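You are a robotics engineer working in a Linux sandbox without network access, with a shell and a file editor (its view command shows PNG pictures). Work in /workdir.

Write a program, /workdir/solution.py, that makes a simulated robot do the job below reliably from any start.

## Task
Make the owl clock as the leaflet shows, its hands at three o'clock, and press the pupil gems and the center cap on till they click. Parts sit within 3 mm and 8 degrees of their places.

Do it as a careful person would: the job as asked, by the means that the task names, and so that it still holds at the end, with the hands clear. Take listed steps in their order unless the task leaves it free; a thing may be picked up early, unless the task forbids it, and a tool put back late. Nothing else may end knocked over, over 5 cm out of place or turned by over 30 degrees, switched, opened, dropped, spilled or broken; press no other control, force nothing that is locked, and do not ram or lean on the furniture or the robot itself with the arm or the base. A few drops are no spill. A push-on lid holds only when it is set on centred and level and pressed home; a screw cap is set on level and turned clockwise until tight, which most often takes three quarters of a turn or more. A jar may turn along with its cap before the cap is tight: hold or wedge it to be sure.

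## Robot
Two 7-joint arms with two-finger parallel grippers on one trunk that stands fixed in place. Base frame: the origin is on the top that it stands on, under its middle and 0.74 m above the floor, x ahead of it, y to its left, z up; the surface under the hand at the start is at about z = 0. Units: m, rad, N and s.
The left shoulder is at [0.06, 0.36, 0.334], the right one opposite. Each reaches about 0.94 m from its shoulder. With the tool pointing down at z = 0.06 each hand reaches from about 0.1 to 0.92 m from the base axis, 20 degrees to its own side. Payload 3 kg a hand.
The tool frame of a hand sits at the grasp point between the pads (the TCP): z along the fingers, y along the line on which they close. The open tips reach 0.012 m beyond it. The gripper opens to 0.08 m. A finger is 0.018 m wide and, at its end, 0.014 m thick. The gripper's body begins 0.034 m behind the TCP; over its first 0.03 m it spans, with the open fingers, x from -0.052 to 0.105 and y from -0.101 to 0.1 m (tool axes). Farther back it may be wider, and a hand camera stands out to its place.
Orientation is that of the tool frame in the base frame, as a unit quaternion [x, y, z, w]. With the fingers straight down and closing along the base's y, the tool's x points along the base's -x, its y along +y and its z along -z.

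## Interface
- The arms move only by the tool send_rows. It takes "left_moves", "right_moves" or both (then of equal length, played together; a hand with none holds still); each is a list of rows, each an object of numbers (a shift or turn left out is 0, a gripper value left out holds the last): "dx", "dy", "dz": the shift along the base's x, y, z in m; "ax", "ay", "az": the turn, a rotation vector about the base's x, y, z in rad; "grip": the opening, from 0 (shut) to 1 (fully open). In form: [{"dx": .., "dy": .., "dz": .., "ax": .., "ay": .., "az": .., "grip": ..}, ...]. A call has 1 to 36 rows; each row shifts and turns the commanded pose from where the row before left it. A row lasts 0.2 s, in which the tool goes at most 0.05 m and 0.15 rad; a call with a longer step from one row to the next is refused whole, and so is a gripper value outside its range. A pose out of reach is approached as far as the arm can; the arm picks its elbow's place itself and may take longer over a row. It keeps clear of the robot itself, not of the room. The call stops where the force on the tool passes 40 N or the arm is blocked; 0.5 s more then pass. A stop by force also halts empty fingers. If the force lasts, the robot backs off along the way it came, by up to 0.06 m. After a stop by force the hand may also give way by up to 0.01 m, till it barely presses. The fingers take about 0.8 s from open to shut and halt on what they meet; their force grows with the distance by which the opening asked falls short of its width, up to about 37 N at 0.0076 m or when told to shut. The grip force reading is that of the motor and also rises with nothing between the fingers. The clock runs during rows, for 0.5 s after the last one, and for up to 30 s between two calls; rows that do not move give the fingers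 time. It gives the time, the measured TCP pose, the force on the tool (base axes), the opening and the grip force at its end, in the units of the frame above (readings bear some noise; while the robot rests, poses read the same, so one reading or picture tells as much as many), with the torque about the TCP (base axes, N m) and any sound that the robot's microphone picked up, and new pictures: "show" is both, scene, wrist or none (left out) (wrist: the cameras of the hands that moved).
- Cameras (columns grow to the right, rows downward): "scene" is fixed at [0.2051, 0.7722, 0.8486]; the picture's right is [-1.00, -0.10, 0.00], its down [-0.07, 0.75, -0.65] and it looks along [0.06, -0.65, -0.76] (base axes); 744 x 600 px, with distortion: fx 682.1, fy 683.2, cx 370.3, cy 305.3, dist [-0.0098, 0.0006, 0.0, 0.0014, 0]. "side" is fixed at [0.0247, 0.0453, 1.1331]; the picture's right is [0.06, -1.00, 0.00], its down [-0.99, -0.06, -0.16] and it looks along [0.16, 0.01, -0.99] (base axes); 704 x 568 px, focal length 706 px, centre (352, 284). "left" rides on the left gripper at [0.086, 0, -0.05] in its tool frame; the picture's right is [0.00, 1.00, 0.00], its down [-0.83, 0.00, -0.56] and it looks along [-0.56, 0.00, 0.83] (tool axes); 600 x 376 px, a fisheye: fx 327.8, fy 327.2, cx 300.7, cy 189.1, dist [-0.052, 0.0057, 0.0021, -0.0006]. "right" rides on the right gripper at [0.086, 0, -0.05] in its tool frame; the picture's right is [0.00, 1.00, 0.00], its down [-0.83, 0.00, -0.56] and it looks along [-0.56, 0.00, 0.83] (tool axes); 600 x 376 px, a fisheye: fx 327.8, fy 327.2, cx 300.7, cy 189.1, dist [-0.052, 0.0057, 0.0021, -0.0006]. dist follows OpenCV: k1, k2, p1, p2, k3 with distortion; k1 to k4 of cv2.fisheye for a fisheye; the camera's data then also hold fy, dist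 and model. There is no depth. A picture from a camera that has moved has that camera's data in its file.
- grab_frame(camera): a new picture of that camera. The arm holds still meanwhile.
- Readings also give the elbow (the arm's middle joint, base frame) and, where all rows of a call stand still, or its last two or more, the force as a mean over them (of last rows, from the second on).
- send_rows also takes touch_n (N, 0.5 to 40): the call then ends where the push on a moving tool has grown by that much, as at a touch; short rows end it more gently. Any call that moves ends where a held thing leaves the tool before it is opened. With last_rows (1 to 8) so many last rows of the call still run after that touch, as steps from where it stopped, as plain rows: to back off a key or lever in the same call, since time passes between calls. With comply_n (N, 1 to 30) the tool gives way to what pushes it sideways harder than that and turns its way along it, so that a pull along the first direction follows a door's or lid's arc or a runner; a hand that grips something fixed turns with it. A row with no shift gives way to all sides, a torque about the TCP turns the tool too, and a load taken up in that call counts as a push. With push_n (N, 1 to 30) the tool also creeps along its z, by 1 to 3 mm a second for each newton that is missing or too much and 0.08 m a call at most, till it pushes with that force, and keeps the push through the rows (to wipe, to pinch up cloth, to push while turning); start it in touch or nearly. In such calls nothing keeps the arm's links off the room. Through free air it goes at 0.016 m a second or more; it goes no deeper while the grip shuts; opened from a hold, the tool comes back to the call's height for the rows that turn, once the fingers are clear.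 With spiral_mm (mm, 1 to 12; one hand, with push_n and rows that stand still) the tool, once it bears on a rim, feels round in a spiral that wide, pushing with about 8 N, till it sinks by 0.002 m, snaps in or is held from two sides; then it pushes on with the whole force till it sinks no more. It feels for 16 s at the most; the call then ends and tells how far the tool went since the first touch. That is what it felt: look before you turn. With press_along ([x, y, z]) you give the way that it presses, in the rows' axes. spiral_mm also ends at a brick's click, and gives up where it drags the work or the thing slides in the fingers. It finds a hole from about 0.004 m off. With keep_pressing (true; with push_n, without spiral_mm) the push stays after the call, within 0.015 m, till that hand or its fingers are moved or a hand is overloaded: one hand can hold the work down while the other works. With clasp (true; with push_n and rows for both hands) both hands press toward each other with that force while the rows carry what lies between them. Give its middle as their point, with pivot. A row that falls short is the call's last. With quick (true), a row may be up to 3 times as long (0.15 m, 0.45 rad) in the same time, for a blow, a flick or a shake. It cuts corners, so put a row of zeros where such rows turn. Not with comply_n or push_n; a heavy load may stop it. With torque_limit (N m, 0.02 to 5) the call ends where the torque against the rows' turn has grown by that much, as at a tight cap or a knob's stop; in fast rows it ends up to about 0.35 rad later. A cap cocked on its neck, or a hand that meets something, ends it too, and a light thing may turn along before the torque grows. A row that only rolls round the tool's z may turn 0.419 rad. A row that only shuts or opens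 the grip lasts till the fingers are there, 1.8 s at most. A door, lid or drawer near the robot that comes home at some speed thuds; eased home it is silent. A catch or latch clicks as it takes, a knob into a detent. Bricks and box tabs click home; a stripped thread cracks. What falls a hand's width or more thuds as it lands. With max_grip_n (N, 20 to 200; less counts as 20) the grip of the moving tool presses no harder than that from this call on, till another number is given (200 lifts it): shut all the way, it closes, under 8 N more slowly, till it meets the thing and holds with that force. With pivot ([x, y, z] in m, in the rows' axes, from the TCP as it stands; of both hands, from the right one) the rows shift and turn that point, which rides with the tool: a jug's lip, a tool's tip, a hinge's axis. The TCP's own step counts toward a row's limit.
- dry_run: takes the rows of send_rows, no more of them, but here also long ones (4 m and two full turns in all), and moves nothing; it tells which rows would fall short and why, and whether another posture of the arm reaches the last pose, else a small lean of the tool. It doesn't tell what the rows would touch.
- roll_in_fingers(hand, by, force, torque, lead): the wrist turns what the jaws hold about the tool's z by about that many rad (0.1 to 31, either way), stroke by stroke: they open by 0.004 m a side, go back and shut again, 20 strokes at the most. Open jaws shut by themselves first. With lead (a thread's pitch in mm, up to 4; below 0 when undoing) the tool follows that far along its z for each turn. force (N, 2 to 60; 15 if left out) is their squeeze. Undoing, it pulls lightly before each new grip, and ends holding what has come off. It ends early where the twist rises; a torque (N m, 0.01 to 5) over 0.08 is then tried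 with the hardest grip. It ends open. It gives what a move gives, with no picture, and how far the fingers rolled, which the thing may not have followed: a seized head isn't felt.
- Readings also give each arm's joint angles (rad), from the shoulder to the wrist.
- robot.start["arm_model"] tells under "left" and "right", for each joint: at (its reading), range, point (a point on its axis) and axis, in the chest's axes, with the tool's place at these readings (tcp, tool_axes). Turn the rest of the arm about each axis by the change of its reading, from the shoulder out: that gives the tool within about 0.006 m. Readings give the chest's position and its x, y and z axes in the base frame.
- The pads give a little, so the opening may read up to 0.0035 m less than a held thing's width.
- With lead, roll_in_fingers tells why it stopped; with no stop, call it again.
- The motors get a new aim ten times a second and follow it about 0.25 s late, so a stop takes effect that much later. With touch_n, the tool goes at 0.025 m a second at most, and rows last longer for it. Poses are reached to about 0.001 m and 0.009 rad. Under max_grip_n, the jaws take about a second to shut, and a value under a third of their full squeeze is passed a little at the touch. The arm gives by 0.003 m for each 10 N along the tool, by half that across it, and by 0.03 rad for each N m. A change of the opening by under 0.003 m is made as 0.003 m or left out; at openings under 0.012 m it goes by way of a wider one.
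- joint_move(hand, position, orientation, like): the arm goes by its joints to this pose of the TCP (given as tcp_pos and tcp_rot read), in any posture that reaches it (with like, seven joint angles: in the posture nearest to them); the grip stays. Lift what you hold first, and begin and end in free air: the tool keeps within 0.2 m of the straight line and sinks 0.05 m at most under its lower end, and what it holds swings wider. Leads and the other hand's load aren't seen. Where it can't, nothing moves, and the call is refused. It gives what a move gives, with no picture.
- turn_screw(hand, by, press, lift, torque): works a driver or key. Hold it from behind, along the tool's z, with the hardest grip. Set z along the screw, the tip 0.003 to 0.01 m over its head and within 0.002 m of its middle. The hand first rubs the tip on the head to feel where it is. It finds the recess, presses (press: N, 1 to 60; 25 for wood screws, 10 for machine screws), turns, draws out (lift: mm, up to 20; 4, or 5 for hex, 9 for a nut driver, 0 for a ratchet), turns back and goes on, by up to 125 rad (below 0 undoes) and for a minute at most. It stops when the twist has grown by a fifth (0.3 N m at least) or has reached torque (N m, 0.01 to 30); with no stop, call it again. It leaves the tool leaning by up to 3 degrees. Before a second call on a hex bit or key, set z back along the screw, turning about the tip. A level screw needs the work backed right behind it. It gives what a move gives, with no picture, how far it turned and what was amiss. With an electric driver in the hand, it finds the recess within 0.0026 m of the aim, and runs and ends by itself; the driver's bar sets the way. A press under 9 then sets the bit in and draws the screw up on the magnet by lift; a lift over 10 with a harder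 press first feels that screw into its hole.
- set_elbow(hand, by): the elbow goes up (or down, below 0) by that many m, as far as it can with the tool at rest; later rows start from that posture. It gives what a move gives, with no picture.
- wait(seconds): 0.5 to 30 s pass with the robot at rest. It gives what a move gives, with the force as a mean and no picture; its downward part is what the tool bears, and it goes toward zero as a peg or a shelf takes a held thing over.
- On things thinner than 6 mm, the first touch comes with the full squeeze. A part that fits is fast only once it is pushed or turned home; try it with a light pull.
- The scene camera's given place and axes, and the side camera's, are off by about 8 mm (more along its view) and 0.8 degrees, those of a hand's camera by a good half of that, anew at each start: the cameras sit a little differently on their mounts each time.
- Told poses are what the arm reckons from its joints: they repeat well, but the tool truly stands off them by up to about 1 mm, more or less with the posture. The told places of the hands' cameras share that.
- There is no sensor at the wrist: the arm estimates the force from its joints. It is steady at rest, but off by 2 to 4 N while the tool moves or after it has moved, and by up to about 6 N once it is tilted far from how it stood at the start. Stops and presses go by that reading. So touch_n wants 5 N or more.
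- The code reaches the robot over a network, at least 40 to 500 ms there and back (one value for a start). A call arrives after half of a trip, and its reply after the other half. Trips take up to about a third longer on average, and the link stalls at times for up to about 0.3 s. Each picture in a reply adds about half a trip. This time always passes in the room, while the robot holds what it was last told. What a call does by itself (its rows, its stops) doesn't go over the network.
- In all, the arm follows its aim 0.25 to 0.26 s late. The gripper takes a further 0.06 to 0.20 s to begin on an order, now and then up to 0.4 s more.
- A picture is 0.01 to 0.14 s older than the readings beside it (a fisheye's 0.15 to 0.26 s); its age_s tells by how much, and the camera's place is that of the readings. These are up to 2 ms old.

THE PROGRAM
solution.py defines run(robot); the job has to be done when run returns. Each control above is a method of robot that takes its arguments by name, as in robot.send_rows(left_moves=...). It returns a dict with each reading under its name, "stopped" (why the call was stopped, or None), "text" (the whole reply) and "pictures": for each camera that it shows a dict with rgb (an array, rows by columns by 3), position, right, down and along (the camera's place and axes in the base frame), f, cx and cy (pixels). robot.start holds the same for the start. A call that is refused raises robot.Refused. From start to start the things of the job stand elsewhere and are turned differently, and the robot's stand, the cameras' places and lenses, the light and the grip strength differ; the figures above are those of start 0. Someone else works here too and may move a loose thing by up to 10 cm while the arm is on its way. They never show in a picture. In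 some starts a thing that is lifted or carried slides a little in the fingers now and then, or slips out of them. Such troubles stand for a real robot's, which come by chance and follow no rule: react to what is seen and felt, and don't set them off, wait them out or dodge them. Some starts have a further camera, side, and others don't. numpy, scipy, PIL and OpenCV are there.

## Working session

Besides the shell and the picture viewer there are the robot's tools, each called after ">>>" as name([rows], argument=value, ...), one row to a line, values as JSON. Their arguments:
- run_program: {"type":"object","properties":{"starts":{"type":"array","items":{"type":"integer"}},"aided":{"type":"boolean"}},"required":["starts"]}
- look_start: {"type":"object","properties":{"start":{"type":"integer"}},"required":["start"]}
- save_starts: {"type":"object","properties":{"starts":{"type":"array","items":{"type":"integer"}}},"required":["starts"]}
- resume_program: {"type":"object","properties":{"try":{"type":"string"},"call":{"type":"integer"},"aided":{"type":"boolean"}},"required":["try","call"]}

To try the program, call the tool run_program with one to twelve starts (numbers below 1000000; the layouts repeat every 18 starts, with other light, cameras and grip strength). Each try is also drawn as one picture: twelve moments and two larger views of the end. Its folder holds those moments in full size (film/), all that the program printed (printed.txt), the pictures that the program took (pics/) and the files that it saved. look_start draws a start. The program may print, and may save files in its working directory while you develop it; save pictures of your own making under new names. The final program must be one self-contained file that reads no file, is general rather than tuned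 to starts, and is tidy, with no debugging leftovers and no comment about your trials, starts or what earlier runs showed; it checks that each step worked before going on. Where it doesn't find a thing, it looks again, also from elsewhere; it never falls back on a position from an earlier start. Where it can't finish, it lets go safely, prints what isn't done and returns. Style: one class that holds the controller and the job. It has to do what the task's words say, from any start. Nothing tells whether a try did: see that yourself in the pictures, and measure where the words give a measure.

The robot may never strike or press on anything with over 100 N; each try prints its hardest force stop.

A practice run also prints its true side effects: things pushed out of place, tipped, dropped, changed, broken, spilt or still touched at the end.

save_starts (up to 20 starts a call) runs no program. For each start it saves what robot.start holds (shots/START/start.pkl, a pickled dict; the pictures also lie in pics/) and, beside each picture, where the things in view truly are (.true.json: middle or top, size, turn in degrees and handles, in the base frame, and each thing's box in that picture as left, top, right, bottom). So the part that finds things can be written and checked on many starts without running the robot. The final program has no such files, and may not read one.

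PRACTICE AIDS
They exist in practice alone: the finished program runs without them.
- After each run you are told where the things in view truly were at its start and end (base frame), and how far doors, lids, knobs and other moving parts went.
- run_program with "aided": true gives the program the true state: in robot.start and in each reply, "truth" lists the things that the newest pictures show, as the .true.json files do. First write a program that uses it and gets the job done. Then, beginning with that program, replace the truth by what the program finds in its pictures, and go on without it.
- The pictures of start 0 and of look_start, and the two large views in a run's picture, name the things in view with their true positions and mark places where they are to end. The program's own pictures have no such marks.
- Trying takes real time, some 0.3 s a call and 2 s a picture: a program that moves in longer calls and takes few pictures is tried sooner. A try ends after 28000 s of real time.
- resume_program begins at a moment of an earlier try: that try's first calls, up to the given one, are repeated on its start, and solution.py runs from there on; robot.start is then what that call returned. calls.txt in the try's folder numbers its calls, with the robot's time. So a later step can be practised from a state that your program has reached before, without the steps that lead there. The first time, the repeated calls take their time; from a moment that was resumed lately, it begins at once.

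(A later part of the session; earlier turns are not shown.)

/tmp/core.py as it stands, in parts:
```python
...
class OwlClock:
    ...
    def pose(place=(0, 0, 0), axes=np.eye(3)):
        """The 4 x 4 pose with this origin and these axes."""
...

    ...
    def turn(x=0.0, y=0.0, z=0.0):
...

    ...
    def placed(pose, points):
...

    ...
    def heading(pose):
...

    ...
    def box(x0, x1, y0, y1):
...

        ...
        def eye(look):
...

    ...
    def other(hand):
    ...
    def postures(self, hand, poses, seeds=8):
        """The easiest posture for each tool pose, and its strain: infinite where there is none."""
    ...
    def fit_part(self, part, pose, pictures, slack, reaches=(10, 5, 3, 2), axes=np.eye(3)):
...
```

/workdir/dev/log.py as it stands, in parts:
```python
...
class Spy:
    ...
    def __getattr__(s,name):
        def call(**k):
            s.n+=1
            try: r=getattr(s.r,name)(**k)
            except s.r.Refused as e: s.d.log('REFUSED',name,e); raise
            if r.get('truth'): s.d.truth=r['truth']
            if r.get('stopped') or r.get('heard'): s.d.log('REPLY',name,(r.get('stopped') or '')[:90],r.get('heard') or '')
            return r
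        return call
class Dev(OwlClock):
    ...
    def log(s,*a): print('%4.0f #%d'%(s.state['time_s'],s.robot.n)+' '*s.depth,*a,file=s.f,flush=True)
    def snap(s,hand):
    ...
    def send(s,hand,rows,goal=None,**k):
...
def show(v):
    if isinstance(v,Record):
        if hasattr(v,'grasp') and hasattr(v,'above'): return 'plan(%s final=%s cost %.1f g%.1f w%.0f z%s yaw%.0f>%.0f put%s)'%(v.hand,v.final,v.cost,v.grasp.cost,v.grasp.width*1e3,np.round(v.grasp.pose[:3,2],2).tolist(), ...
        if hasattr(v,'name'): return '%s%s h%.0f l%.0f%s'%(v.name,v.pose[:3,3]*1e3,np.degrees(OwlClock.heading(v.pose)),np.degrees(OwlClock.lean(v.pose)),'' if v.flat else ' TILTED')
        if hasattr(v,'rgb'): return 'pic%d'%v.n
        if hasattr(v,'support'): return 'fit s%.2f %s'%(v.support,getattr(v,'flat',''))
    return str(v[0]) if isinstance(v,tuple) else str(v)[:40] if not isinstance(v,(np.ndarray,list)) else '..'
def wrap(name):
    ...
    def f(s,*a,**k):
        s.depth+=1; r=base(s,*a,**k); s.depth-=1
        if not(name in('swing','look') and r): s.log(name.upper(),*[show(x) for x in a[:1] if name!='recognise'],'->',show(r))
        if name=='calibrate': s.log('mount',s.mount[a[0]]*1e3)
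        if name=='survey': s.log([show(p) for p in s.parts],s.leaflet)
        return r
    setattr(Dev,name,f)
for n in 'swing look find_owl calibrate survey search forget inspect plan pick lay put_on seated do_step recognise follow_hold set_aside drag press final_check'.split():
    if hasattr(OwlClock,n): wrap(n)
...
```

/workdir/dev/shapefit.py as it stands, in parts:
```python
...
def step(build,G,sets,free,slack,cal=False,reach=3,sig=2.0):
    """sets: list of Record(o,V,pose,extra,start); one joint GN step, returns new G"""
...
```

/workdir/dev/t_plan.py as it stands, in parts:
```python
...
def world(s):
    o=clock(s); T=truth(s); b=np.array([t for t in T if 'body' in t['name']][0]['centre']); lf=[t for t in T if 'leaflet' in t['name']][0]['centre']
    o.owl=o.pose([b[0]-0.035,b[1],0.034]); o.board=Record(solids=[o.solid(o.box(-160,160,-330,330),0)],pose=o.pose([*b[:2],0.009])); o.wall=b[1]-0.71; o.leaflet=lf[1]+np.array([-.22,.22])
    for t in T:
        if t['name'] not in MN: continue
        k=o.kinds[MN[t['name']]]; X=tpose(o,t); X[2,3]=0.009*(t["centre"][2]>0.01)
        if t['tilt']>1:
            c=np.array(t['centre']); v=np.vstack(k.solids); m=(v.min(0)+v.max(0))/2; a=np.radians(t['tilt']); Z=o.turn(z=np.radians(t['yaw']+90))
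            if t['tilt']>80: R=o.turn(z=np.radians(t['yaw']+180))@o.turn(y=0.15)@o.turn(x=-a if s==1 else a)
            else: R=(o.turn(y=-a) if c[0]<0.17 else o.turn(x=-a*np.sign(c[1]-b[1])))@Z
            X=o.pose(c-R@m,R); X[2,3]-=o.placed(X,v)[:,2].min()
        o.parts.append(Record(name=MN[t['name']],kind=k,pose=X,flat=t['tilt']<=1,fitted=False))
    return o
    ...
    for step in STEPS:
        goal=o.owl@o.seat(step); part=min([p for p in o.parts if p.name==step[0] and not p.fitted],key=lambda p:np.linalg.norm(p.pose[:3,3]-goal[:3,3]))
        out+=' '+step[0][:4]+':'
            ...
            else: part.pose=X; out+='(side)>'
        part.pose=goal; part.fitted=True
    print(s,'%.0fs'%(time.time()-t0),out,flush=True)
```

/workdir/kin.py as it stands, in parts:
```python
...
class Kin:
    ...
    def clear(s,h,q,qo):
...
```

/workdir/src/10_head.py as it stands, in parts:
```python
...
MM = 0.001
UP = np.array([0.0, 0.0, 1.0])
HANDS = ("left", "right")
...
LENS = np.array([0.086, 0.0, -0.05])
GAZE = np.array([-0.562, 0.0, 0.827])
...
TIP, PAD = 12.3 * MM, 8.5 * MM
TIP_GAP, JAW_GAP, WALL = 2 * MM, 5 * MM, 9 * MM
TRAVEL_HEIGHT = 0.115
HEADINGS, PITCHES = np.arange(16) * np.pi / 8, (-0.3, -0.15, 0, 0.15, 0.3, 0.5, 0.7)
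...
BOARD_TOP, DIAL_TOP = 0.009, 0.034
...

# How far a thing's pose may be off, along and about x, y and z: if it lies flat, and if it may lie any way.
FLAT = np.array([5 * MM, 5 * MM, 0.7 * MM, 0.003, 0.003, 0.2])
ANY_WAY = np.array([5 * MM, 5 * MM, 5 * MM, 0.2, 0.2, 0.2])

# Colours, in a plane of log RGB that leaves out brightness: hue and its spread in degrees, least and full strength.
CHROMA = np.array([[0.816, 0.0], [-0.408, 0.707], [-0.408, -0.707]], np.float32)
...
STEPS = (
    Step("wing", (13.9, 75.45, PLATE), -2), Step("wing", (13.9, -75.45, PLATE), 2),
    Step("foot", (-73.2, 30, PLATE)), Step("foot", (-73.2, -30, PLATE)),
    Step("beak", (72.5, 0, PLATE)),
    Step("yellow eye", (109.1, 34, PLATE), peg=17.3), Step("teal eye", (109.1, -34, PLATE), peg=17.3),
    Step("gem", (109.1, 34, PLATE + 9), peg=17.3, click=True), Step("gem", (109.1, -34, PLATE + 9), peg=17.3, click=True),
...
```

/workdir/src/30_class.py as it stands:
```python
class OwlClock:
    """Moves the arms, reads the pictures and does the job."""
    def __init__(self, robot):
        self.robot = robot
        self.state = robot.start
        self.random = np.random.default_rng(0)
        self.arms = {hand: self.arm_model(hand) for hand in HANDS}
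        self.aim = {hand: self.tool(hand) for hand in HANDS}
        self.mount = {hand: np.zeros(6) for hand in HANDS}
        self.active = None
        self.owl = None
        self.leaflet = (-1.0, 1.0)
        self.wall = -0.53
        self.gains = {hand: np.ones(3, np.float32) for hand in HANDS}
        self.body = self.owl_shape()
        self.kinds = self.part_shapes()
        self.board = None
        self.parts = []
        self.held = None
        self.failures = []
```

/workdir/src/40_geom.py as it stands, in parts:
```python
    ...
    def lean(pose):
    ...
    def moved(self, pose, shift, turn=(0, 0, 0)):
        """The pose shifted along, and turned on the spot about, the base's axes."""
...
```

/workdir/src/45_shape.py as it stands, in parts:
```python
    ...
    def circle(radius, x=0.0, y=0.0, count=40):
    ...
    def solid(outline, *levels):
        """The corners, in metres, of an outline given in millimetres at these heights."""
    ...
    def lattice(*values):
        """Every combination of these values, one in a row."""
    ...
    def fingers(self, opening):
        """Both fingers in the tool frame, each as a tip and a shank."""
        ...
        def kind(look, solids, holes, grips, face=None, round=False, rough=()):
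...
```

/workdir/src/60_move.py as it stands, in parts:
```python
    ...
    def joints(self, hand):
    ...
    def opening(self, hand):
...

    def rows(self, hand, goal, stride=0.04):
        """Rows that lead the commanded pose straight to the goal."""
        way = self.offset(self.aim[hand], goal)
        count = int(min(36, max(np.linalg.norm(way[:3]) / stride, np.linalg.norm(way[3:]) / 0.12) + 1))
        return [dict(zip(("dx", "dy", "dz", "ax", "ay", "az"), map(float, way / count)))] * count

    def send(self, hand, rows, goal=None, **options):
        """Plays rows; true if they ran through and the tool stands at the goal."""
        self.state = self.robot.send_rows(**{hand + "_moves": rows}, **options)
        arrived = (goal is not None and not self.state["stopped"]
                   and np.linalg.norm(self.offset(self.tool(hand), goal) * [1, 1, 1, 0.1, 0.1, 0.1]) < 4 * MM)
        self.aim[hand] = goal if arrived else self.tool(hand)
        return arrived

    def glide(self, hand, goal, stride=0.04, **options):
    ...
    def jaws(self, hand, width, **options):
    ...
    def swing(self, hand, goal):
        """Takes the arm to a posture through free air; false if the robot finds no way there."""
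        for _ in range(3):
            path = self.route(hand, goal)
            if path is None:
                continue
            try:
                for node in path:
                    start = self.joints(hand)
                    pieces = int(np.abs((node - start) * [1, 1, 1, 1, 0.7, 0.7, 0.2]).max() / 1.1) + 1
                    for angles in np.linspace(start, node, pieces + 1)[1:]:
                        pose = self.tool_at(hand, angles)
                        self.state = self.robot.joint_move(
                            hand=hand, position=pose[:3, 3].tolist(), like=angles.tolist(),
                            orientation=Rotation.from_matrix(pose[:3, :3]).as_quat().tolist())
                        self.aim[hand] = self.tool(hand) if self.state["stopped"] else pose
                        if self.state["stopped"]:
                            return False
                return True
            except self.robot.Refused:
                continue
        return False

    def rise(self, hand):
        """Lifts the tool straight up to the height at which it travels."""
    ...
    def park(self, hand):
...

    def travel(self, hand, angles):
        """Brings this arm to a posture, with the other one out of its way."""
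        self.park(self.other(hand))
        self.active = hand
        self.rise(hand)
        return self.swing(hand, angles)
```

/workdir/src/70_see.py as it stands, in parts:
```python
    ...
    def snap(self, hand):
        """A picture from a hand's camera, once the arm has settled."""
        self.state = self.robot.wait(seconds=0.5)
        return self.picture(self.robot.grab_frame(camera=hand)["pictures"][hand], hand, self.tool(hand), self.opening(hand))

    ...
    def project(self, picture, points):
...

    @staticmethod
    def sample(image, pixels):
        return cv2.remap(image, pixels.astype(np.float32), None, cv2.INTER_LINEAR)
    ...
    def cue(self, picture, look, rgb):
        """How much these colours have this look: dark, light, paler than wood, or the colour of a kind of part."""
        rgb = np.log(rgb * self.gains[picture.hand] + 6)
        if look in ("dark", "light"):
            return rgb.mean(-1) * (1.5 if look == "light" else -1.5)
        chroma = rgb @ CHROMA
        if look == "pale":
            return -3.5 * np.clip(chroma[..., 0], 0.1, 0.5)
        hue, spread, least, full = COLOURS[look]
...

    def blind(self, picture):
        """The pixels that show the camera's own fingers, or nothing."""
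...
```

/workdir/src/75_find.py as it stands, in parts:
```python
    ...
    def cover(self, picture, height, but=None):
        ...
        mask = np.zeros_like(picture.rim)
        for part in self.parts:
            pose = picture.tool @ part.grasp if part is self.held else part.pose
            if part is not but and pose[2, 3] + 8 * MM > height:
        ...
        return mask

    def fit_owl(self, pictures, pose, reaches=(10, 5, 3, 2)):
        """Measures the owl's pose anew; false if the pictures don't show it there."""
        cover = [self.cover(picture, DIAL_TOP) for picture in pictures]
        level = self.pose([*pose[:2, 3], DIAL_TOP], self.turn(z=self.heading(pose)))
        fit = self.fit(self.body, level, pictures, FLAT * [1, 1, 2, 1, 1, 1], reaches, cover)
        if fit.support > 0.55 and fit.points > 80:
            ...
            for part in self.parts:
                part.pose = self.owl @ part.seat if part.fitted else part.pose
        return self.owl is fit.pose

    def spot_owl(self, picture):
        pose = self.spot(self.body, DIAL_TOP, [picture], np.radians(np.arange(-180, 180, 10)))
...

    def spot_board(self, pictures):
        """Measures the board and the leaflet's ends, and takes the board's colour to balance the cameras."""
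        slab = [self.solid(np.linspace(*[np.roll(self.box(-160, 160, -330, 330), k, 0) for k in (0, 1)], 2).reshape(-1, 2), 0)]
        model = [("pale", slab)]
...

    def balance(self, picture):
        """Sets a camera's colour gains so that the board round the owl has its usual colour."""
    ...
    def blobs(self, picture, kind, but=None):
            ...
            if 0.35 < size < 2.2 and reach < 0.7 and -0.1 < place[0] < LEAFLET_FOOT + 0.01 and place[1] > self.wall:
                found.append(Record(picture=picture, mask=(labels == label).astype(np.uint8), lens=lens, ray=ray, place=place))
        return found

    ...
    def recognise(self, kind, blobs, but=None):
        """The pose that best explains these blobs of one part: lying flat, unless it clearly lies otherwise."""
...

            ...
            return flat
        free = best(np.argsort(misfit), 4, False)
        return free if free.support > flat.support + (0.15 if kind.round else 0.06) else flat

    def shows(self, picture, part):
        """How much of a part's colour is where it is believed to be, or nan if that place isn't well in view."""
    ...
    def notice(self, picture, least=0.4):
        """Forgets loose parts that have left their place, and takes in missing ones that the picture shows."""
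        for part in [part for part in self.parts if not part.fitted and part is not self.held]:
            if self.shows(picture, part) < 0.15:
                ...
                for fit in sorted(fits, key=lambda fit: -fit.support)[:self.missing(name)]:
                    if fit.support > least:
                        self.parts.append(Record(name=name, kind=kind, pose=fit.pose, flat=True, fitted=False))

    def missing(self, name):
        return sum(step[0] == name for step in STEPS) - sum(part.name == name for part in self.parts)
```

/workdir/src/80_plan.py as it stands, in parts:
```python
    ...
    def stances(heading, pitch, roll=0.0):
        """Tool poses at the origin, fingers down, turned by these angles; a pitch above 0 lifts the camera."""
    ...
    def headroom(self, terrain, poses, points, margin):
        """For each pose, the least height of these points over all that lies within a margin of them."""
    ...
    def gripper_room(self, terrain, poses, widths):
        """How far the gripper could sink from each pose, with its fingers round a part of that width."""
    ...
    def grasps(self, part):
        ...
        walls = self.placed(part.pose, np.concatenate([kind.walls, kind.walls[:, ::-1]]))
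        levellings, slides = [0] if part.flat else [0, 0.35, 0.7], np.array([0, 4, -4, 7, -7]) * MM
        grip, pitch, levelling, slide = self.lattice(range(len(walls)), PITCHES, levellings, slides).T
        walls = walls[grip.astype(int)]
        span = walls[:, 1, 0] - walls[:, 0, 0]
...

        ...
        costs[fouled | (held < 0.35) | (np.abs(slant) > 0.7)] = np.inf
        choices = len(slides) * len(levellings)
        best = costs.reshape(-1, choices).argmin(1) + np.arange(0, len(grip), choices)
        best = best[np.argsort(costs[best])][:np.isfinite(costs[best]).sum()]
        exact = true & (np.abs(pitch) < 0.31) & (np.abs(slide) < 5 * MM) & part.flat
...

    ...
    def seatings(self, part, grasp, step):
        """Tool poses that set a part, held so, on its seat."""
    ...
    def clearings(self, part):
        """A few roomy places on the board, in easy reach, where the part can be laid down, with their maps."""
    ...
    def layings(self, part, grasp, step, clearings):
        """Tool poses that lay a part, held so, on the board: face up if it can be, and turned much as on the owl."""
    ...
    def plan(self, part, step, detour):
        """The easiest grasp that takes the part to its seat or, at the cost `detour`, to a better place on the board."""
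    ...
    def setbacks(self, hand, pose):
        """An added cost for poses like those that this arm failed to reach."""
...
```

```bash
cd /workdir && python3 - <<'EOF'
p='/workdir/src/80_plan.py'; s=open(p).read()
s=s.replace('''        levellings, slides = [0] if part.flat else [0, 0.35, 0.7], np.array([0, 4, -4, 7, -7]) * MM
        grip, pitch, levelling, slide = self.lattice(range(len(walls)), PITCHES, levellings, slides).T
''','''        levellings = [0] if part.flat else [0, 0.35, 0.7]
        grip, pitch, slide, levelling = self.lattice(range(len(walls)), PITCHES, np.array([0, 4, -4, 7, -7]) * MM, levellings).T
''')
s=s.replace('''        choices = len(slides) * len(levellings)
        best = costs.reshape(-1, choices).argmin(1) + np.arange(0, len(grip), choices)
''','''        best = costs.reshape(-1, len(levellings)).argmin(1) + np.arange(0, len(grip), len(levellings))
''')
open(p,'w').write(s)
EOF
cat > dev/t_hard.py <<'EOF'
from t_plan import *
rng=np.random.default_rng(int(sys.argv[1]))
for n in range(int(sys.argv[2])):
    o=world(int(rng.choice([3,12,15]))); step=STEPS[rng.choice([2,9,10])]; part=[p for p in o.parts if p.name==step.name][0]
    o.parts=[p for p in o.parts if p is part or p.pose[0,3]>0.2]
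    while True:
        x,y=rng.uniform(0.03,0.15),rng.uniform(-.26,.26); part.pose=o.pose([x,y,0],o.turn(z=rng.uniform(0,6.28))); part.flat=True
        P=o.placed(part.pose,part.kind.skin)
        if np.hypot(x,y)>0.11 and P[:,0].max()<0.163 and np.hypot(P[:,0]-.06,abs(P[:,1])-.36).min()>0.085 and np.hypot(*P[:,:2].T).min()>0.06: break
    t0=time.time(); p=o.plan(part,step,2)
    print(step.name[:4],'%.3f %.3f h%.0f'%(x,y,np.degrees(o.heading(part.pose))),'NONE' if p is None else '%s %s %.1f'%(p.hand,p.final,p.total),'%.0fs'%(time.time()-t0),flush=True)
EOF
python3 dev/t_plan.py 1 ; (python3 dev/t_hard.py 1 25 > /tmp/h1.txt & sleep 2; python3 dev/t_hard.py 2 25 > /tmp/h2.txt; wait); paste /tmp/h1.txt /tmp/h2.txt | column -t -s$'\t'
```

```text
1 11s  wing:r wing:l foot:ls3.3>l foot:r2.7 beak:l yell:l teal:l gem:r gem:r hour:NONE(1) minu:l cap:lbash: column: command not found
```

```bash
cd /workdir && paste /tmp/h1.txt /tmp/h2.txt
```

```text
hour 0.120 0.020 h119 right True 3.3 5s	foot 0.066 0.163 h33 right True 2.9 4s
minu 0.078 -0.154 h94 left True 3.2 6s	hour 0.117 -0.162 h20 left True 1.7 7s
minu 0.145 0.117 h-165 right True 1.0 1s	foot 0.109 0.032 h54 right False 5.0 4s
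foot 0.049 0.244 h-174 right True 3.5 4s	hour 0.110 -0.040 h-132 right True 3.9 4s
foot 0.105 0.144 h-139 right True 2.0 2s	minu 0.112 -0.056 h67 right True 3.4 5s
minu 0.101 -0.125 h-58 left True 1.8 4s	hour 0.091 0.203 h-81 right True 2.0 4s
hour 0.091 0.132 h53 right True 1.1 1s	foot 0.141 -0.015 h-110 right True 2.0 1s
minu 0.112 0.149 h69 right True 0.7 1s	foot 0.043 -0.155 h-42 right True 4.2 4s
minu 0.053 -0.218 h-52 left False 4.0 5s	minu 0.132 0.075 h146 right True 1.9 3s
minu 0.135 -0.015 h99 right True 2.4 3s	hour 0.101 0.188 h158 right True 1.5 2s
foot 0.107 0.114 h-59 right True 1.7 2s	minu 0.104 0.171 h179 right True 1.5 2s
foot 0.146 -0.182 h174 left True 2.4 1s	minu 0.085 0.207 h-59 right True 2.2 5s
minu 0.111 0.218 h-62 right True 2.0 3s	hour 0.147 0.048 h-84 right True 1.8 1s
minu 0.109 -0.132 h-83 right True 2.3 4s	hour 0.054 -0.171 h65 left True 3.1 5s
foot 0.130 -0.227 h-63 left True 2.7 3s	hour 0.120 0.039 h-138 left True 3.2 4s
foot 0.075 -0.095 h-111 left False 3.7 4s	hour 0.146 -0.142 h-112 left True 1.3 0s
foot 0.078 -0.257 h94 NONE 3s	hour 0.035 -0.106 h-26 right True 5.1 4s
hour 0.117 0.080 h155 right True 1.9 4s	minu 0.032 -0.106 h4 right True 5.1 4s
minu 0.106 0.161 h123 right True 1.3 1s	minu 0.043 -0.230 h-7 left False 5.5 3s
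hour 0.061 -0.222 h93 left True 4.9 5s	hour 0.068 -0.235 h140 left False 5.1 3s
minu 0.114 -0.193 h135 left True 2.1 3s	hour 0.093 -0.256 h53 NONE 4s
hour 0.110 -0.023 h-149 NONE 3s	foot 0.083 -0.103 h-139 left True 2.7 4s
minu 0.117 -0.070 h161 right True 2.8 5s	foot 0.139 0.240 h21 right False 4.3 1s
hour 0.043 -0.154 h102 right True 4.1 5s	foot 0.098 0.141 h23 right True 1.4 1s
foot 0.123 0.151 h-87 right True 1.9 2s	foot 0.085 0.088 h-35 right True 3.9 4s
```

```bash
cd /workdir && cat > src/82_look.py <<'EOF'

    # ------------------------------------------------------------------ looking

    def look(self, place, distance, hands=HANDS, unlike=(), slant=0.4):
        """A picture of a place, from a side and with a turn of the hand unlike those of earlier pictures; or None."""
        heading, pitch, far = self.lattice(HEADINGS, [-0.1, 0.15, 0.4, 0.7], [distance, distance + 0.06]).T
        poses = self.stances(heading, pitch)
        gaze = poses[:, :3, :3] @ GAZE
        poses[:, :3, 3] = place - gaze * far[:, None] - poses[:, :3, :3] @ LENS
        poses[:, 2, 3] = np.maximum(poses[:, 2, 3], TRAVEL_HEIGHT)
        costs = 2 * np.abs(np.arccos(-gaze[:, 2]) - slant) + 8 * (far - distance)
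        for earlier in unlike:
            costs += 8 * np.maximum(0.5 - np.arccos(np.clip(gaze @ earlier.told[:3, 2], -1, 1)), 0)
            costs += 0.5 * np.maximum(poses[:, :3, 1] @ earlier.tool[:3, 1], 0)
        ways = []
        for hand in [self.active] if self.held else hands:
            angles, strain = self.postures(hand, poses)
            effort = 0.1 * np.abs(angles - self.joints(hand)).max(1) if hand == self.active else 0.6
            ways += [Record(total=total, hand=hand, above=angles[k], pose=poses[k])
                     for k, total in enumerate(costs + strain + effort) if np.isfinite(total)]
        for _ in ways[:6]:
            way = min(ways, key=lambda way: way.total + self.setbacks(way.hand, way.pose))
            if self.reach(way):
                return self.snap(way.hand)
        return None

    def find_owl(self, hands=HANDS):
        """Looks for the owl from several places; the picture that shows it, or None."""
        pictures = []
        for y in (0.05 if self.owl is None else self.owl[1, 3], 0.2, -0.1, 0.35, -0.25):
            picture = self.look(np.array([0.32, y, 0.0]), 0.4, hands, pictures[-1:], 0.15)
            if picture is not None:
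                pictures.append(picture)
                if self.spot_owl(picture):
                    return picture
        return None

    def calibrate(self, hand):
        """Measures how a camera sits on its hand, from four sides of the owl."""
        for _ in range(4):
            pictures = []
            for distance, slant in ((0.2, 0.3), (0.16, 0.55), (0.16, 0.55), (0.17, 0.4)):
                pictures += filter(None, [self.look(self.placed(self.owl, [0.02, 0, 0]), distance, [hand], pictures, slant)])
            if len(pictures) > 2 and self.spot_owl(pictures[-1]):
                start = self.laid(self.owl, DIAL_TOP)
                fit = self.fit(self.body, start, pictures, FLAT, (20, 12, 6, 3, 2, 2), calibrate=True)
                if min(np.mean(np.abs(misses) < 1) for misses in fit.misses) > 0.6:
                    self.owl = fit.pose
                    return True
            self.mount[hand] = np.zeros(6)
            self.find_owl([hand])
        return False

    def survey(self):
        """Finds the owl and the board, calibrates both cameras and takes stock of the parts."""
        first = self.find_owl(["left"])
        if first is None:
            return False
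        self.spot_board([first])
        for hand, side in zip(HANDS, (1, -1)):
            if not self.calibrate(hand):
                return False
            places = self.board.pose[:3, 3] + np.array([[-0.05, 0, 0], [0, 0.22 * side, 0]])
            pictures = list(filter(None, [self.look(place, 0.36, [hand], slant=0.15) for place in places]))
            if hand == "left":
                self.spot_board(pictures)
            for picture in pictures:
                self.balance(picture)
                self.notice(picture)
        return True

    def search(self, name, near):
        """Looks for a missing part, first near a place and then all over the table, twice."""
        places = [near] + [self.board.pose[:3, 3] + [x, y, 0] for x in (0.02, -0.19) for y in (0, 0.25, -0.25)]
        seen = [[] for _ in places]
        for least in (0.25, 0.05):
            for place, pictures in zip(places, seen):
                picture = self.look(place * [1, 1, 0], 0.28, unlike=pictures, slant=0.2)
                if picture is not None:
                    pictures.append(picture)
                    self.keep_track(picture, least)
                    if self.loose(name):
                        return

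    def keep_track(self, picture, least=0.4):
        """Brings the owl and the loose parts up to date with a picture."""
        in_view = self.sample(1 - self.blind(picture), self.project(picture, self.owl[None, None, :3, 3])).any()
        if in_view and not self.fit_owl([picture], self.owl):
            self.spot_owl(picture)
        self.notice(picture, least)

    def inspect(self, part):
        """Measures how a part lies from two close views; forgets it if it isn't there."""
        blobs, pictures, least = [], [], max(0.7 - 0.1 * self.doubts(part.pose), 0.5)
        for _ in range(4):
            place = blobs[-1].place if blobs else self.placed(part.pose, part.kind.middle)
            picture = self.look(place, 0.18, [pictures[0].hand] if len(pictures) == 1 else HANDS, pictures)
            if picture is None:
                continue
            pictures.append(picture)
            near = sorted(self.blobs(picture, part.kind, part), key=lambda blob: np.linalg.norm(blob.place - place))
            blobs = blobs[-1:] + near[:1] if near and np.linalg.norm(near[0].place - place) < 0.13 else []
            if len(blobs) == 2:
                fit = self.recognise(part.kind, blobs, part)
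                if fit.support > least:
                    part.pose, part.flat = fit.pose, fit.flat
                    self.keep_track(picture)
                    return True
            elif not blobs and len(pictures) > 1:
                break
        self.doubted.append(part.pose[:3, 3])
        self.forget(part)
        return False

    def seated(self, part, step, picture):
        """Whether the picture shows the part home on its seat."""
        if picture is None or not self.fit_owl([picture], self.owl):
            return False
        seat = self.owl @ self.seat(step)
        fit = self.fit_part(part, seat, [picture], np.array([0.4 * MM, 0.4 * MM, 3 * MM, 0.02, 0.02, 0.1]), (6, 3, 2))
        off = self.offset(seat, fit.pose)
        return fit.support > 0.6 and np.linalg.norm(off[:3]) < 2.2 * MM and np.linalg.norm(off[3:]) < 0.09

    def confirm(self, part, step):
        """Checks a part that was just put on, if need be from another side too, and counts it as fitted if it is home."""
        first = self.snap(self.active)
        if self.seated(part, step, first) or self.seated(part, step, self.look(part.pose[:3, 3], 0.18, unlike=[first], slant=0.6)):
            part.step, part.pose = step, self.owl @ self.seat(step)
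        return part.step is step
EOF
cat > src/85_job.py <<'EOF'

    # ------------------------------------------------------------------ handling a part

    def approach(self, hand, goal, stride=0.02, touch=12):
        """Moves on till a touch, and makes up for part of what the tool stood off."""
        self.aim[hand] = self.moved(self.aim[hand], 0.6 * self.offset(self.aim[hand], self.tool(hand))[:3])
        return self.glide(hand, goal, stride, touch_n=touch)

    def push(self, hand, force, **options):
        self.send(hand, [{}] * 10, push_n=force, press_along=(-UP).tolist(), **options)

    def holding(self):
        return self.held is not None and abs(self.opening(self.active) + SQUEEZE - self.held.width) < 4 * MM

    def pick(self, part, grasp):
        """Takes the part, watching it on the way down, and lifts it; true if it is held as planned."""
        hand = grasp.hand
        if not self.reach(grasp):
            return False
        self.jaws(hand, grasp.width + 2 * JAW_GAP)
        planned, pictures = part.pose, []
        back = UP - grasp.pose[:3, 1] * grasp.pose[2, 1]
        slack = FLAT if part.flat else ANY_WAY * [1, 1, 0.4, 0.15, 0.15, 1]
        for height in (0.06, 0.025, 0):
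            goal = self.moved(part.pose @ np.linalg.inv(planned) @ grasp.pose, back * height)
            if not (self.approach(hand, goal) if pictures else self.glide(hand, goal)):
                self.failures.append((hand, grasp.pose))
                return False
            pictures.append(self.snap(hand))
            fit = self.fit_part(part, self.pose([*part.pose[:2, 3], planned[2, 3]], planned[:3, :3]), pictures, slack, (12, 6, 3, 2))
            if np.mean(np.abs(fit.misses[-1]) < 1) < 0.5 and height:
                return False
            part.pose = fit.pose
        steady = slack * [1, 1, 0.01 if part.flat else 1, 3, 3, 1]
        before = self.fit_part(part, part.pose, pictures[-1:], steady, (4, 2))
        self.jaws(hand, 0)
        picture = self.snap(hand)
        if picture.opening < 4 * MM:
            self.let_go(hand, grasp.width)
            return False
        inward = np.linalg.inv(picture.tool)
        self.held, part.width, part.hold = part, picture.opening + SQUEEZE, inward @ part.pose if part.flat else grasp.hold
        after = self.fit_part(part, picture.tool @ part.hold, [picture], steady, (8, 5, 3, 2))
        if min(before.support, after.support) > 0.4:
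            part.hold = inward @ self.moved(after.pose, part.pose[:3, 3] - before.pose[:3, 3])
        part.sight = inward @ self.fit_part(part, after.pose, [picture], SLIDE, (3, 2), picture.tool[:3, :3]).pose
        self.glide(hand, self.moved(self.aim[hand], back * 0.03), 0.01)
        self.rise(hand)
        return self.holding() and abs(part.width - grasp.width) < 3 * MM

    def let_go(self, hand, width):
        """Opens the fingers a little from this width and lifts them clear."""
        if self.held:
            self.held.pose, self.held = self.tool(hand) @ self.held.hold, None
        self.jaws(hand, width + 2 * JAW_GAP)
        self.glide(hand, self.moved(self.aim[hand], UP * 0.049), 0.025)

    def follow_hold(self, picture):
        """Measures whether the held part has slid in the fingers, and takes that into account; true if it has."""
        part = self.held
        fit = self.fit_part(part, picture.tool @ part.sight, [picture], SLIDE, (14, 8, 4, 2), picture.tool[:3, :3])
        sight = np.linalg.inv(picture.tool) @ fit.pose
        ray = (part.sight[:3, 3] - LENS) / np.linalg.norm(part.sight[:3, 3] - LENS)
        slid = self.offset(self.moved(part.sight, part.sight[:3, :3] @ part.kind.middle), self.moved(sight, sight[:3, :3] @ part.kind.middle))
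        plain = np.r_[slid[:3] - 0.65 * ray * (ray @ slid[:3]), slid[3:] * part.kind.area ** 0.5 * 0.4]
        if fit.support < 0.55 or np.linalg.norm(plain) < 0.9 * MM:
            return False
        part.hold, part.sight = sight @ np.linalg.inv(part.sight) @ part.hold, sight
        return True

    def lay(self, step):
        """Lays the held part down on a clear place of the board or, failing that, on whatever is under it."""
        hand, part = self.active, self.held
        for _ in range(5):
            ways = self.ways(hand, self.layings(part, part, step, self.clearings(part))) if self.holding() else []
            if ways and self.reach(ways[0]) and self.holding():
                picture = self.snap(hand)
                if not self.follow_hold(picture) and self.glide(hand, self.moved(ways[0].pose, UP * 0.05), 0.02):
                    self.approach(hand, self.moved(ways[0].pose, UP * 0.01))
                    self.approach(hand, self.moved(ways[0].pose, -UP * 2 * MM), 0.003, 6)
                    if self.offset(ways[0].pose, self.tool(hand))[2] < 8 * MM:
                        break
                    self.failures.append((hand, ways[0].pose))
        else:
            if self.holding():
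                self.approach(hand, self.moved(self.aim[hand], UP * (TIP - self.aim[hand][2, 3])), touch=8)
        self.let_go(hand, part.width)

    def put_on(self, step):
        """Sets the held part on its pegs, pushes it home and lets go; true if it went there."""
        hand, part = self.active, self.held
        for _ in range(4):
            ways = self.ways(hand, self.seatings(part, part, step)) if self.holding() else []
            if ways and self.reach(ways[0]) and self.insert(step, np.linalg.inv(self.owl) @ ways[0].pose @ part.hold):
                self.let_go(hand, part.width)
                return True
        return False

    def insert(self, step, seat):
        """Lines the held part up with a seat on the owl, by eye and if need be by feel, and pushes it down there."""
        hand, part, pictures = self.active, self.held, []
        entry = step.peg * MM - seat[2, 3]

        def tool(height):
            return self.moved(self.owl @ seat @ np.linalg.inv(part.hold), UP * height)

        def short():
            return self.offset(tool(0), self.tool(hand))[2]

        for height in (0.05, entry + 0.014):
            if not self.glide(hand, tool(height), 0.02) or not self.holding():
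                return False
            pictures.append(self.snap(hand))
            self.follow_hold(pictures[-1])
            if not self.fit_owl(pictures, self.owl):
                self.find_owl()
                return False
        self.clicked = False
        for height in (entry + 0.007, entry + 0.002):
            if not self.approach(hand, tool(height)) and (self.state["stopped"] or not self.holding()):
                return False
        self.approach(hand, tool(-1.5 * MM), 0.003, 10)
        if self.holding() and short() > (4 if step.click else 1.8) * MM:
            self.push(hand, 12, spiral_mm=3.5)
        if self.holding() and step.click and short() < 5 * MM and not self.clicked:
            self.push(hand, PRESS_FORCE)
        if self.holding() and short() < 2.5 * MM:
            return True
        self.glide(hand, self.moved(self.aim[hand], UP * (entry + 0.015)), 0.015)
        return False

    def press(self, part, step):
        """Presses a part on its seat with the shut fingertips till it clicks."""
        for _ in range(2):
            poses = self.stances(HEADINGS, 0)
            poses[:, :3, 3] = self.placed(self.owl @ self.seat(step), UP * (part.kind.skin[:, 2].max() + TIP))
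            ways = self.ways(self.active, [Record(pose=pose, cost=0.1 * (1 + pose[0, 0])) for pose in poses])
            if not self.clicked and ways and self.reach(ways[0]):
                self.jaws(self.active, 0)
                self.approach(self.active, self.moved(ways[0].pose, UP * 8 * MM))
                self.approach(self.active, self.moved(ways[0].pose, -UP * MM), 0.003, 8)
                self.push(self.active, 30)
                self.glide(self.active, self.moved(self.aim[self.active], UP * 0.049), 0.025)

    def drag(self, part, step):
        """Slides a part that no grasp fits to a better place, under the shut fingertips; false if there is no way to."""
        start, terrain, ends = part.pose, self.terrain(part.pose[:3, 3], part), []
        for shift in self.solid(self.circle(55, count=12), 0):
            track = np.array([self.moved(start, shift * share) for share in np.linspace(0.15, 1.15, 8)])
            if self.headroom(terrain, track, part.kind.skin, MM).min() > -2 * MM:
                part.pose = self.moved(start, shift)
                grasp = self.plan(part, step, 2)
                ends.append((grasp.total if grasp else 10, shift))
        part.pose = start
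        heading, pitch, roll = self.lattice(HEADINGS, PITCHES[:-1], [0, -0.25, 0.25]).T
        poses = self.stances(heading, pitch, roll)
        edge = np.c_[-PAD * np.sign(pitch), -PAD * np.sign(roll), np.full(len(poses), TIP)]
        poses[:, :3, 3] = self.placed(start, UP * WALL) - np.einsum("nij,nj->ni", poses[:, :3, :3], edge)
        for _, shift in sorted(ends, key=lambda end: end[0])[:4]:
            after = poses + self.pose(shift) - np.eye(4)
            free = np.flatnonzero(np.minimum(*[self.gripper_room(terrain, at, -JAW_GAP) for at in (poses, after)]) > 3 * MM)
            ways = [way for hand in HANDS * bool(len(free)) for way in self.ways(hand, [
                Record(pose=poses[k], cost=strain + abs(pitch[k]) + 2 * abs(roll[k]))
                for k, strain in zip(free, self.postures(hand, after[free])[1]) if np.isfinite(strain)])]
            way = min(ways, key=lambda way: way.total, default=None)
            if way and self.reach(way):
                self.jaws(way.hand, 0)
                self.glide(way.hand, self.moved(way.pose, UP * 0.025), 0.02)
                self.approach(way.hand, self.moved(way.pose, -UP * 2 * MM), 0.004, 6)
                rows = self.rows(way.hand, self.moved(self.aim[way.hand], shift), 0.004)
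                self.send(way.hand, rows, push_n=8, press_along=(-UP).tolist())
                self.rise(way.hand)
                part.pose = self.moved(start, shift)
                return True
        return False

    # ------------------------------------------------------------------ the job

    def do_step(self, step):
        """Brings one part to its seat, by way of the board if need be; true once it is seen there."""
        near, detour = self.owl[:3, 3], 2.0
        for _ in range(14):
            if not self.loose(step.name):
                self.search(step.name, near)
            if not self.loose(step.name):
                return False
            goal = self.placed(self.owl, self.seat(step)[:3, 3])
            part = min(self.loose(step.name), key=lambda part: np.linalg.norm(part.pose[:3, 3] - goal))
            if self.inspect(part):
                grasp = self.plan(part, step, detour)
                if grasp is None:
                    self.drag(part, step)
                elif self.pick(part, grasp) and grasp.final and self.put_on(step):
                    if step.click and not self.clicked:
                        self.press(part, step)
                    if self.confirm(part, step):
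                        part.fast = self.clicked or not step.click
                        return True
                elif self.held:
                    self.lay(step)
                    detour += 2
            near = part.pose[:3, 3]
        return False

    def unfinished(self):
        """The steps whose parts have not clicked, or that no view of the owl shows on their seats."""
        unseen, pictures = [part for part in self.parts if part.step], []
        for _ in range(4):
            if unseen:
                picture = self.look(unseen[0].pose[:3, 3], 0.2, unlike=pictures, slant=0.5)
                pictures += filter(None, [picture])
                unseen = [part for part in unseen if not self.seated(part, part.step, picture)]
        done = [part.step for part in self.parts if part.step and part.fast and all(part is not other for other in unseen)]
        return [step for step in STEPS if step not in done]

    def build(self):
        """Does the leaflet's steps in their order, checks the clock and takes the hands away."""
        if self.survey():
            for step in STEPS:
                if not self.do_step(step):
                    break
        left = self.unfinished()
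        print("Not done: " + ", ".join(step.name for step in left) if left else "The owl clock is made.")
        for hand in HANDS:
            self.park(hand)
EOF
python3 - <<'EOF'
def sub(p,*pairs):
    p='/workdir/'+p; s=open(p).read()
    for a,b in pairs:
        assert s.count(a)==1,(p,a,s.count(a))
        s=s.replace(a,b)
    open(p,'w').write(s)
sub('src/10_head.py',
 ('TIP_GAP, JAW_GAP, WALL = 2 * MM, 5 * MM, 9 * MM\n','TIP_GAP, JAW_GAP, SQUEEZE, WALL = 2 * MM, 5 * MM, 1.2 * MM, 9 * MM\nPRESS_FORCE = 28\n'),
 ("if it lies flat, and if it may lie any way.","if it lies flat, if it may lie any way,\n# and (in the tool's axes) if it has slid between the fingers."),
 ('ANY_WAY = np.array([5 * MM, 5 * MM, 5 * MM, 0.2, 0.2, 0.2])\n','ANY_WAY = np.array([5 * MM, 5 * MM, 5 * MM, 0.2, 0.2, 0.2])\nSLIDE = np.array([3 * MM, 0.2 * MM, 3 * MM, 0.01, 0.1, 0.01])\n'))
sub('src/30_class.py',('        self.failures = []\n','        self.clicked = False\n        self.failures = []\n        self.doubted = []\n'))
sub('src/40_geom.py',('''    @staticmethod
    def offset(''','''    def laid(self, pose, level):
        """The pose brought to a level, and to lie flat."""
        return self.pose([*pose[:2, 3], level], self.turn(z=self.heading(pose)))

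    @staticmethod
    def offset('''))
sub('src/60_move.py',
 ('''    def rows(self''','''    def note(self, reply):
        """Keeps a call's readings, and whether a click was heard."""
        self.state = reply
        self.clicked |= any(sound in str(reply.get("heard")) for sound in ("snap", "click"))

    def rows(self'''),
 ('self.state = self.robot.send_rows(**{hand + "_moves": rows}, **options)','self.note(self.robot.send_rows(**{hand + "_moves": rows}, **options))'),
 ('''self.state = self.robot.joint_move(''','''self.note(self.robot.joint_move('''),
 ('.as_quat().tolist())','.as_quat().tolist()))'),
 ('''    def travel(self, hand, angles):
        """Brings this arm to a posture, with the other one out of its way."""
        self.park(self.other(hand))
        self.active = hand
        self.rise(hand)
        return self.swing(hand, angles)
''','''    def reach(self, way):
        """Brings an arm to the posture in which a way begins, with the other arm parked; remembers a failure."""
        self.park(self.other(way.hand))
        self.active = way.hand
        self.rise(way.hand)
        arrived = self.swing(way.hand, way.above)
        if not arrived and (self.held is None or self.holding()):
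            self.failures.append((way.hand, way.pose))
        return arrived
'''))
sub('src/70_see.py',('self.state = self.robot.wait(seconds=0.5)','self.note(self.robot.wait(seconds=0.5))'),
 ('''        if look == "pale":''','''        if look == "coloured":
            return np.linalg.norm(chroma, axis=-1)
        if look == "pale":'''),
 ('dark, light, paler than wood, or the colour of a kind of part','dark, light, coloured, paler than wood, or like a kind of part'))
sub('src/75_find.py',
 ('part.grasp if part is self.held','part.hold if part is self.held'),
 ('''        level = self.pose([*pose[:2, 3], DIAL_TOP], self.turn(z=self.heading(pose)))
        fit = self.fit(self.body, level,''','''        fit = self.fit(self.body, self.laid(pose, DIAL_TOP),'''),
 ('self.owl @ part.seat if part.fitted else','self.owl @ self.seat(part.step) if part.step else'),
 ('''    def spot_owl(''','''    def fit_part(self, part, pose, pictures, slack, reaches=(10, 5, 3, 2), axes=np.eye(3)):
        cover = [self.cover(picture, pose[2, 3] + 4 * MM, part) for picture in pictures]
        slack = slack * ([1, 1, 1, 0.3, 0.3, 0.01] if part.kind.round else 1)
        return self.fit(part.kind.model, pose, pictures, slack, reaches, cover, axes)

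    def spot_owl('''),
 ('''[self.solid(np.linspace(*[np.roll(self.box(-160, 160, -330, 330), k, 0) for k in (0, 1)], 2).reshape(-1, 2), 0)]''','[self.solid(self.box(-160, 160, -330, 330), 0)]'),
 ('''                found.append(Record(picture=picture, mask=(labels == label).astype(np.uint8), lens=lens, ray=ray, place=place))
''','''                mask = labels == label
                if kind.look != "dark" or self.cue(picture, "coloured", np.median(picture.rgb[mask], 0)) < 0.5:
                    found.append(Record(picture=picture, mask=mask.astype(np.uint8), lens=lens, ray=ray, place=place))
'''),
 ('''        free = best(np.argsort(misfit), 4, False)
''','''        free = best(np.argsort(misfit), 4, False)
        if self.lean(free.pose) < 0.04:
            free.pose, free.flat = self.laid(free.pose, free.pose[2, 3]), True
'''),
 ('if not part.fitted and part is not self.held]','if not part.step and part is not self.held]'),
 ('''                    if fit.support > least:
                        self.parts.append(Record(name=name, kind=kind, pose=fit.pose, flat=True, fitted=False))
''','''                    if fit.support > least * (1 + self.doubts(fit.pose)):
                        self.parts.append(Record(name=name, kind=kind, pose=fit.pose, flat=True, step=None))

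    def doubts(self, pose):
        """How often a part was looked for in vain at about this place."""
        return sum(np.linalg.norm(place - pose[:3, 3]) < 0.02 for place in self.doubted)
'''),
 ('''        return sum(step[0] == name for step in STEPS) - sum(part.name == name for part in self.parts)
''','''        return sum(step.name == name for step in STEPS) - sum(part.name == name for part in self.parts)

    def loose(self, name):
        return [part for part in self.parts if part.name == name and not part.step]

    def forget(self, part):
        self.parts = [other for other in self.parts if other is not part]
'''))
sub('dev/t_plan.py',('fitted=False','step=None'),('not p.fitted','not p.step'),('part.fitted=True','part.step=step'))
sub('dev/log.py',
 ("""        if hasattr(v,'grasp') and hasattr(v,'above'): return 'plan(%s final=%s cost %.1f g%.1f w%.0f z%s yaw%.0f>%.0f put%s)'%(v.hand,v.final,v.cost,v.grasp.cost,v.grasp.width*1e3,np.round(v.grasp.pose[:3,2],2).tolist(),np.degrees(OwlClock.heading(v.grasp.pose@np.diag([-1,1,-1,1]))),np.degrees(OwlClock.heading(v.put@np.diag([-1,1,-1,1]))),(v.put[:3,3]*1e3).round())
""","""        if hasattr(v,'above'): return 'way(%s %s tot%.1f g%.1f w%.0f at%s z%s yaw%.0f)'%(v.hand,getattr(v,'final',''),v.total,getattr(v,'cost',0),getattr(v,'width',0)*1e3,(v.pose[:3,3]*1e3).round(),np.round(v.pose[:3,2],2).tolist(),np.degrees(OwlClock.heading(v.pose@np.diag([-1,1,-1,1]))))
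"""),
 ("if not(name in('swing','look') and r)","if not(name in('reach','look') and r or name=='follow_hold' and not r)"),
 ("'swing look find_owl calibrate survey search forget inspect plan pick lay put_on seated do_step recognise follow_hold set_aside drag press final_check'","'reach look find_owl calibrate survey search forget inspect plan pick lay put_on insert seated do_step recognise follow_hold drag press unfinished'"),
 ("""            if r.get('truth'): s.d.truth=r['truth']
""","""            if r.get('truth'): s.d.truth=r['truth']
            if 'fall' in r.get('text','') and 'short' in r['text']: s.d.log('SHORT',r['text'][-200:].replace('\\n',' / '))
"""))
EOF
grep -n "grasp\b" src/7*.py; ./build.sh dev/log.py; python3 -c "
import sys; sys.path.insert(0,'.'); import solution"; python3 -m pyflakes solution.py 2>&1 | head; python3 dev/t_plan.py 3
```

```text
python3.13: No module named pyflakes
3 10s  wing:r2.1 wing:l foot:l foot:r beak:l yell:l teal:l gem:r gem:r hour:l minu:l2.3 cap:l
```

>>> run_program(starts=[3,0], aided=true)

```text
start 3: the program crashed; ended at 771 s after 562 calls; force stops 0; side effects: none; picture: runs/010_start3/film.png
truly, at the start (base frame, m): owl clock body middle [0.325, -0.02, 0.036], turned -90.0 degrees; owl wing middle [0.288, 0.295, 0.014], turned 133.0 degrees; yellow eye disc middle [0.395, -0.177, 0.014], turned -85.0 degrees; owl foot middle [0.166, -0.074, 0.014], turned -21.0 degrees; owl wing middle [0.422, -0.324, 0.014], turned -171.0 degrees; teal eye disc middle [0.442, 0.173, 0.014], turned 99.0 degrees; owl foot middle [0.261, 0.211, 0.014], turned 134.0 degrees; owl beak middle [0.319, -0.171, 0.014], turned -70.0 degrees; hour hand middle [0.223, -0.14, 0.014], turned -108.0 degrees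; minute hand middle [0.245, -0.309, 0.014], turned -13.0 degrees; pupil gem middle [0.29, 0.121, 0.016], turned -76.0 degrees; pupil gem middle [0.31, 0.18, 0.016], turned -90.0 degrees; center cap middle [0.375, -0.234, 0.016], turned 45.0 degrees; owl clock leaflet middle [0.599, 0.059, 0.133], turned -90.0 degrees; beige project board middle [0.325, -0.02, 0.005], turned -90.0 degrees
truly, at the end (base frame, m): owl clock body middle [0.328, -0.024, 0.036], turned -94.0 degrees; owl wing middle [0.309, 0.053, 0.039], turned -96.0 degrees; yellow eye disc middle [0.405, 0.005, 0.039], turned -21.0 degrees; owl foot middle [0.219, 0.014, 0.039], turned -93.0 degrees; owl wing middle [0.297, -0.097, 0.039], turned -92.0 degrees; teal eye disc middle [0.399, -0.064, 0.039], turned 36.0 degrees; owl foot middle [0.215, -0.045, 0.039], turned -95.0 degrees; owl beak middle [0.365, -0.026, 0.039], turned -95.0 degrees; hour hand middle [0.293, -0.031, 0.04], turned 179.0 degrees; minute hand middle [0.311, -0.021, 0.049], turned -90.0 degrees; pupil gem middle [0.405, 0.005, 0.05], turned -152.0 degrees; pupil gem middle [0.4, -0.063, 0.05], turned -133.0 degrees; center cap middle [0.293, -0.021, 0.061], turned 81.0 degrees
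Not done: cap
Traceback (most recent call last):
  File "solution.py", line 1378, in run
    finally: pickle.dump(d.dump,open('dump.pkl','wb'))
             ~~~~~~~~~~~^^^^^^^^^^^^^^^^^^^^^^^^^^^^^^
_pickle.PicklingError: Can't pickle <class '<run_path>.Step'>: import of module '<run_path>' failed

start 0: the program crashed; ended at 1002 s after 592 calls; force stops 0; side effects: none; picture: runs/010_start0/film.png
truly, at the start (base frame, m): owl clock body middle [0.325, 0.08, 0.036], turned -90.0 degrees; owl wing middle [0.368, 0.422, 0.01], turned 105.0 degrees; yellow eye disc middle [0.408, -0.059, 0.014], turned -165.0 degrees; owl foot middle [0.124, -0.021, 0.005], turned 88.0 degrees; owl wing middle [0.456, -0.223, 0.014], turned -15.0 degrees; teal eye disc middle [0.428, 0.293, 0.014], turned -19.0 degrees; owl foot middle [0.132, 0.124, 0.005], turned 154.0 degrees; owl beak middle [0.319, -0.071, 0.014], turned -70.0 degrees; hour hand middle [0.199, -0.051, 0.014], turned -7.0 degrees; minute hand middle [0.223, -0.159, 0.014], turned 8.0 degrees; pupil gem middle [0.31, 0.225, 0.016], turned -90.0 degrees; pupil gem middle [0.289, 0.262, 0.016], turned -166.0 degrees; center cap middle [0.372, -0.124, 0.016], turned 48.0 degrees; owl clock leaflet middle [0.595, 0.08, 0.133], turned -90.0 degrees; beige project board middle [0.325, 0.08, 0.005], turned -90.0 degrees
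truly, at the end (base frame, m): owl clock body middle [0.373, 0.045, 0.036], turned -89.0 degrees; owl wing middle [0.347, 0.12, 0.039], turned -91.0 degrees; yellow eye disc middle [0.446, 0.08, 0.039], turned 84.0 degrees; owl foot middle [0.262, 0.014, 0.039], turned -90.0 degrees; owl wing middle [0.349, -0.031, 0.039], turned -86.0 degrees; teal eye disc middle [0.448, 0.012, 0.039], turned -71.0 degrees; owl foot middle [0.261, 0.073, 0.039], turned -89.0 degrees; owl beak middle [0.409, 0.046, 0.039], turned -89.0 degrees; hour hand middle [0.34, 0.034, 0.04], turned -173.0 degrees; minute hand middle [0.223, -0.159, 0.014], turned 8.0 degrees; pupil gem middle [0.446, 0.08, 0.05], turned -150.0 degrees; pupil gem middle [0.448, 0.012, 0.05], turned 0.0 degrees; center cap middle [0.372, -0.124, 0.016], turned 48.0 degrees
Not done: hour hand, minute hand, cap
Traceback (most recent call last):
  File "solution.py", line 1378, in run
    finally: pickle.dump(d.dump,open('dump.pkl','wb'))
             ~~~~~~~~~~~^^^^^^^^^^^^^^^^^^^^^^^^^^^^^^
_pickle.PicklingError: Can't pickle <class '<run_path>.Step'>: import of module '<run_path>' failed
```

```bash
cd /workdir && ls runs
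```

```text
002_start0
003_start5
004_start5
005_start1
006_start1
007_start10
007_start17
007_start5
007_start6
007_start8
008_start3
009_start3
010_start0
010_start3
```

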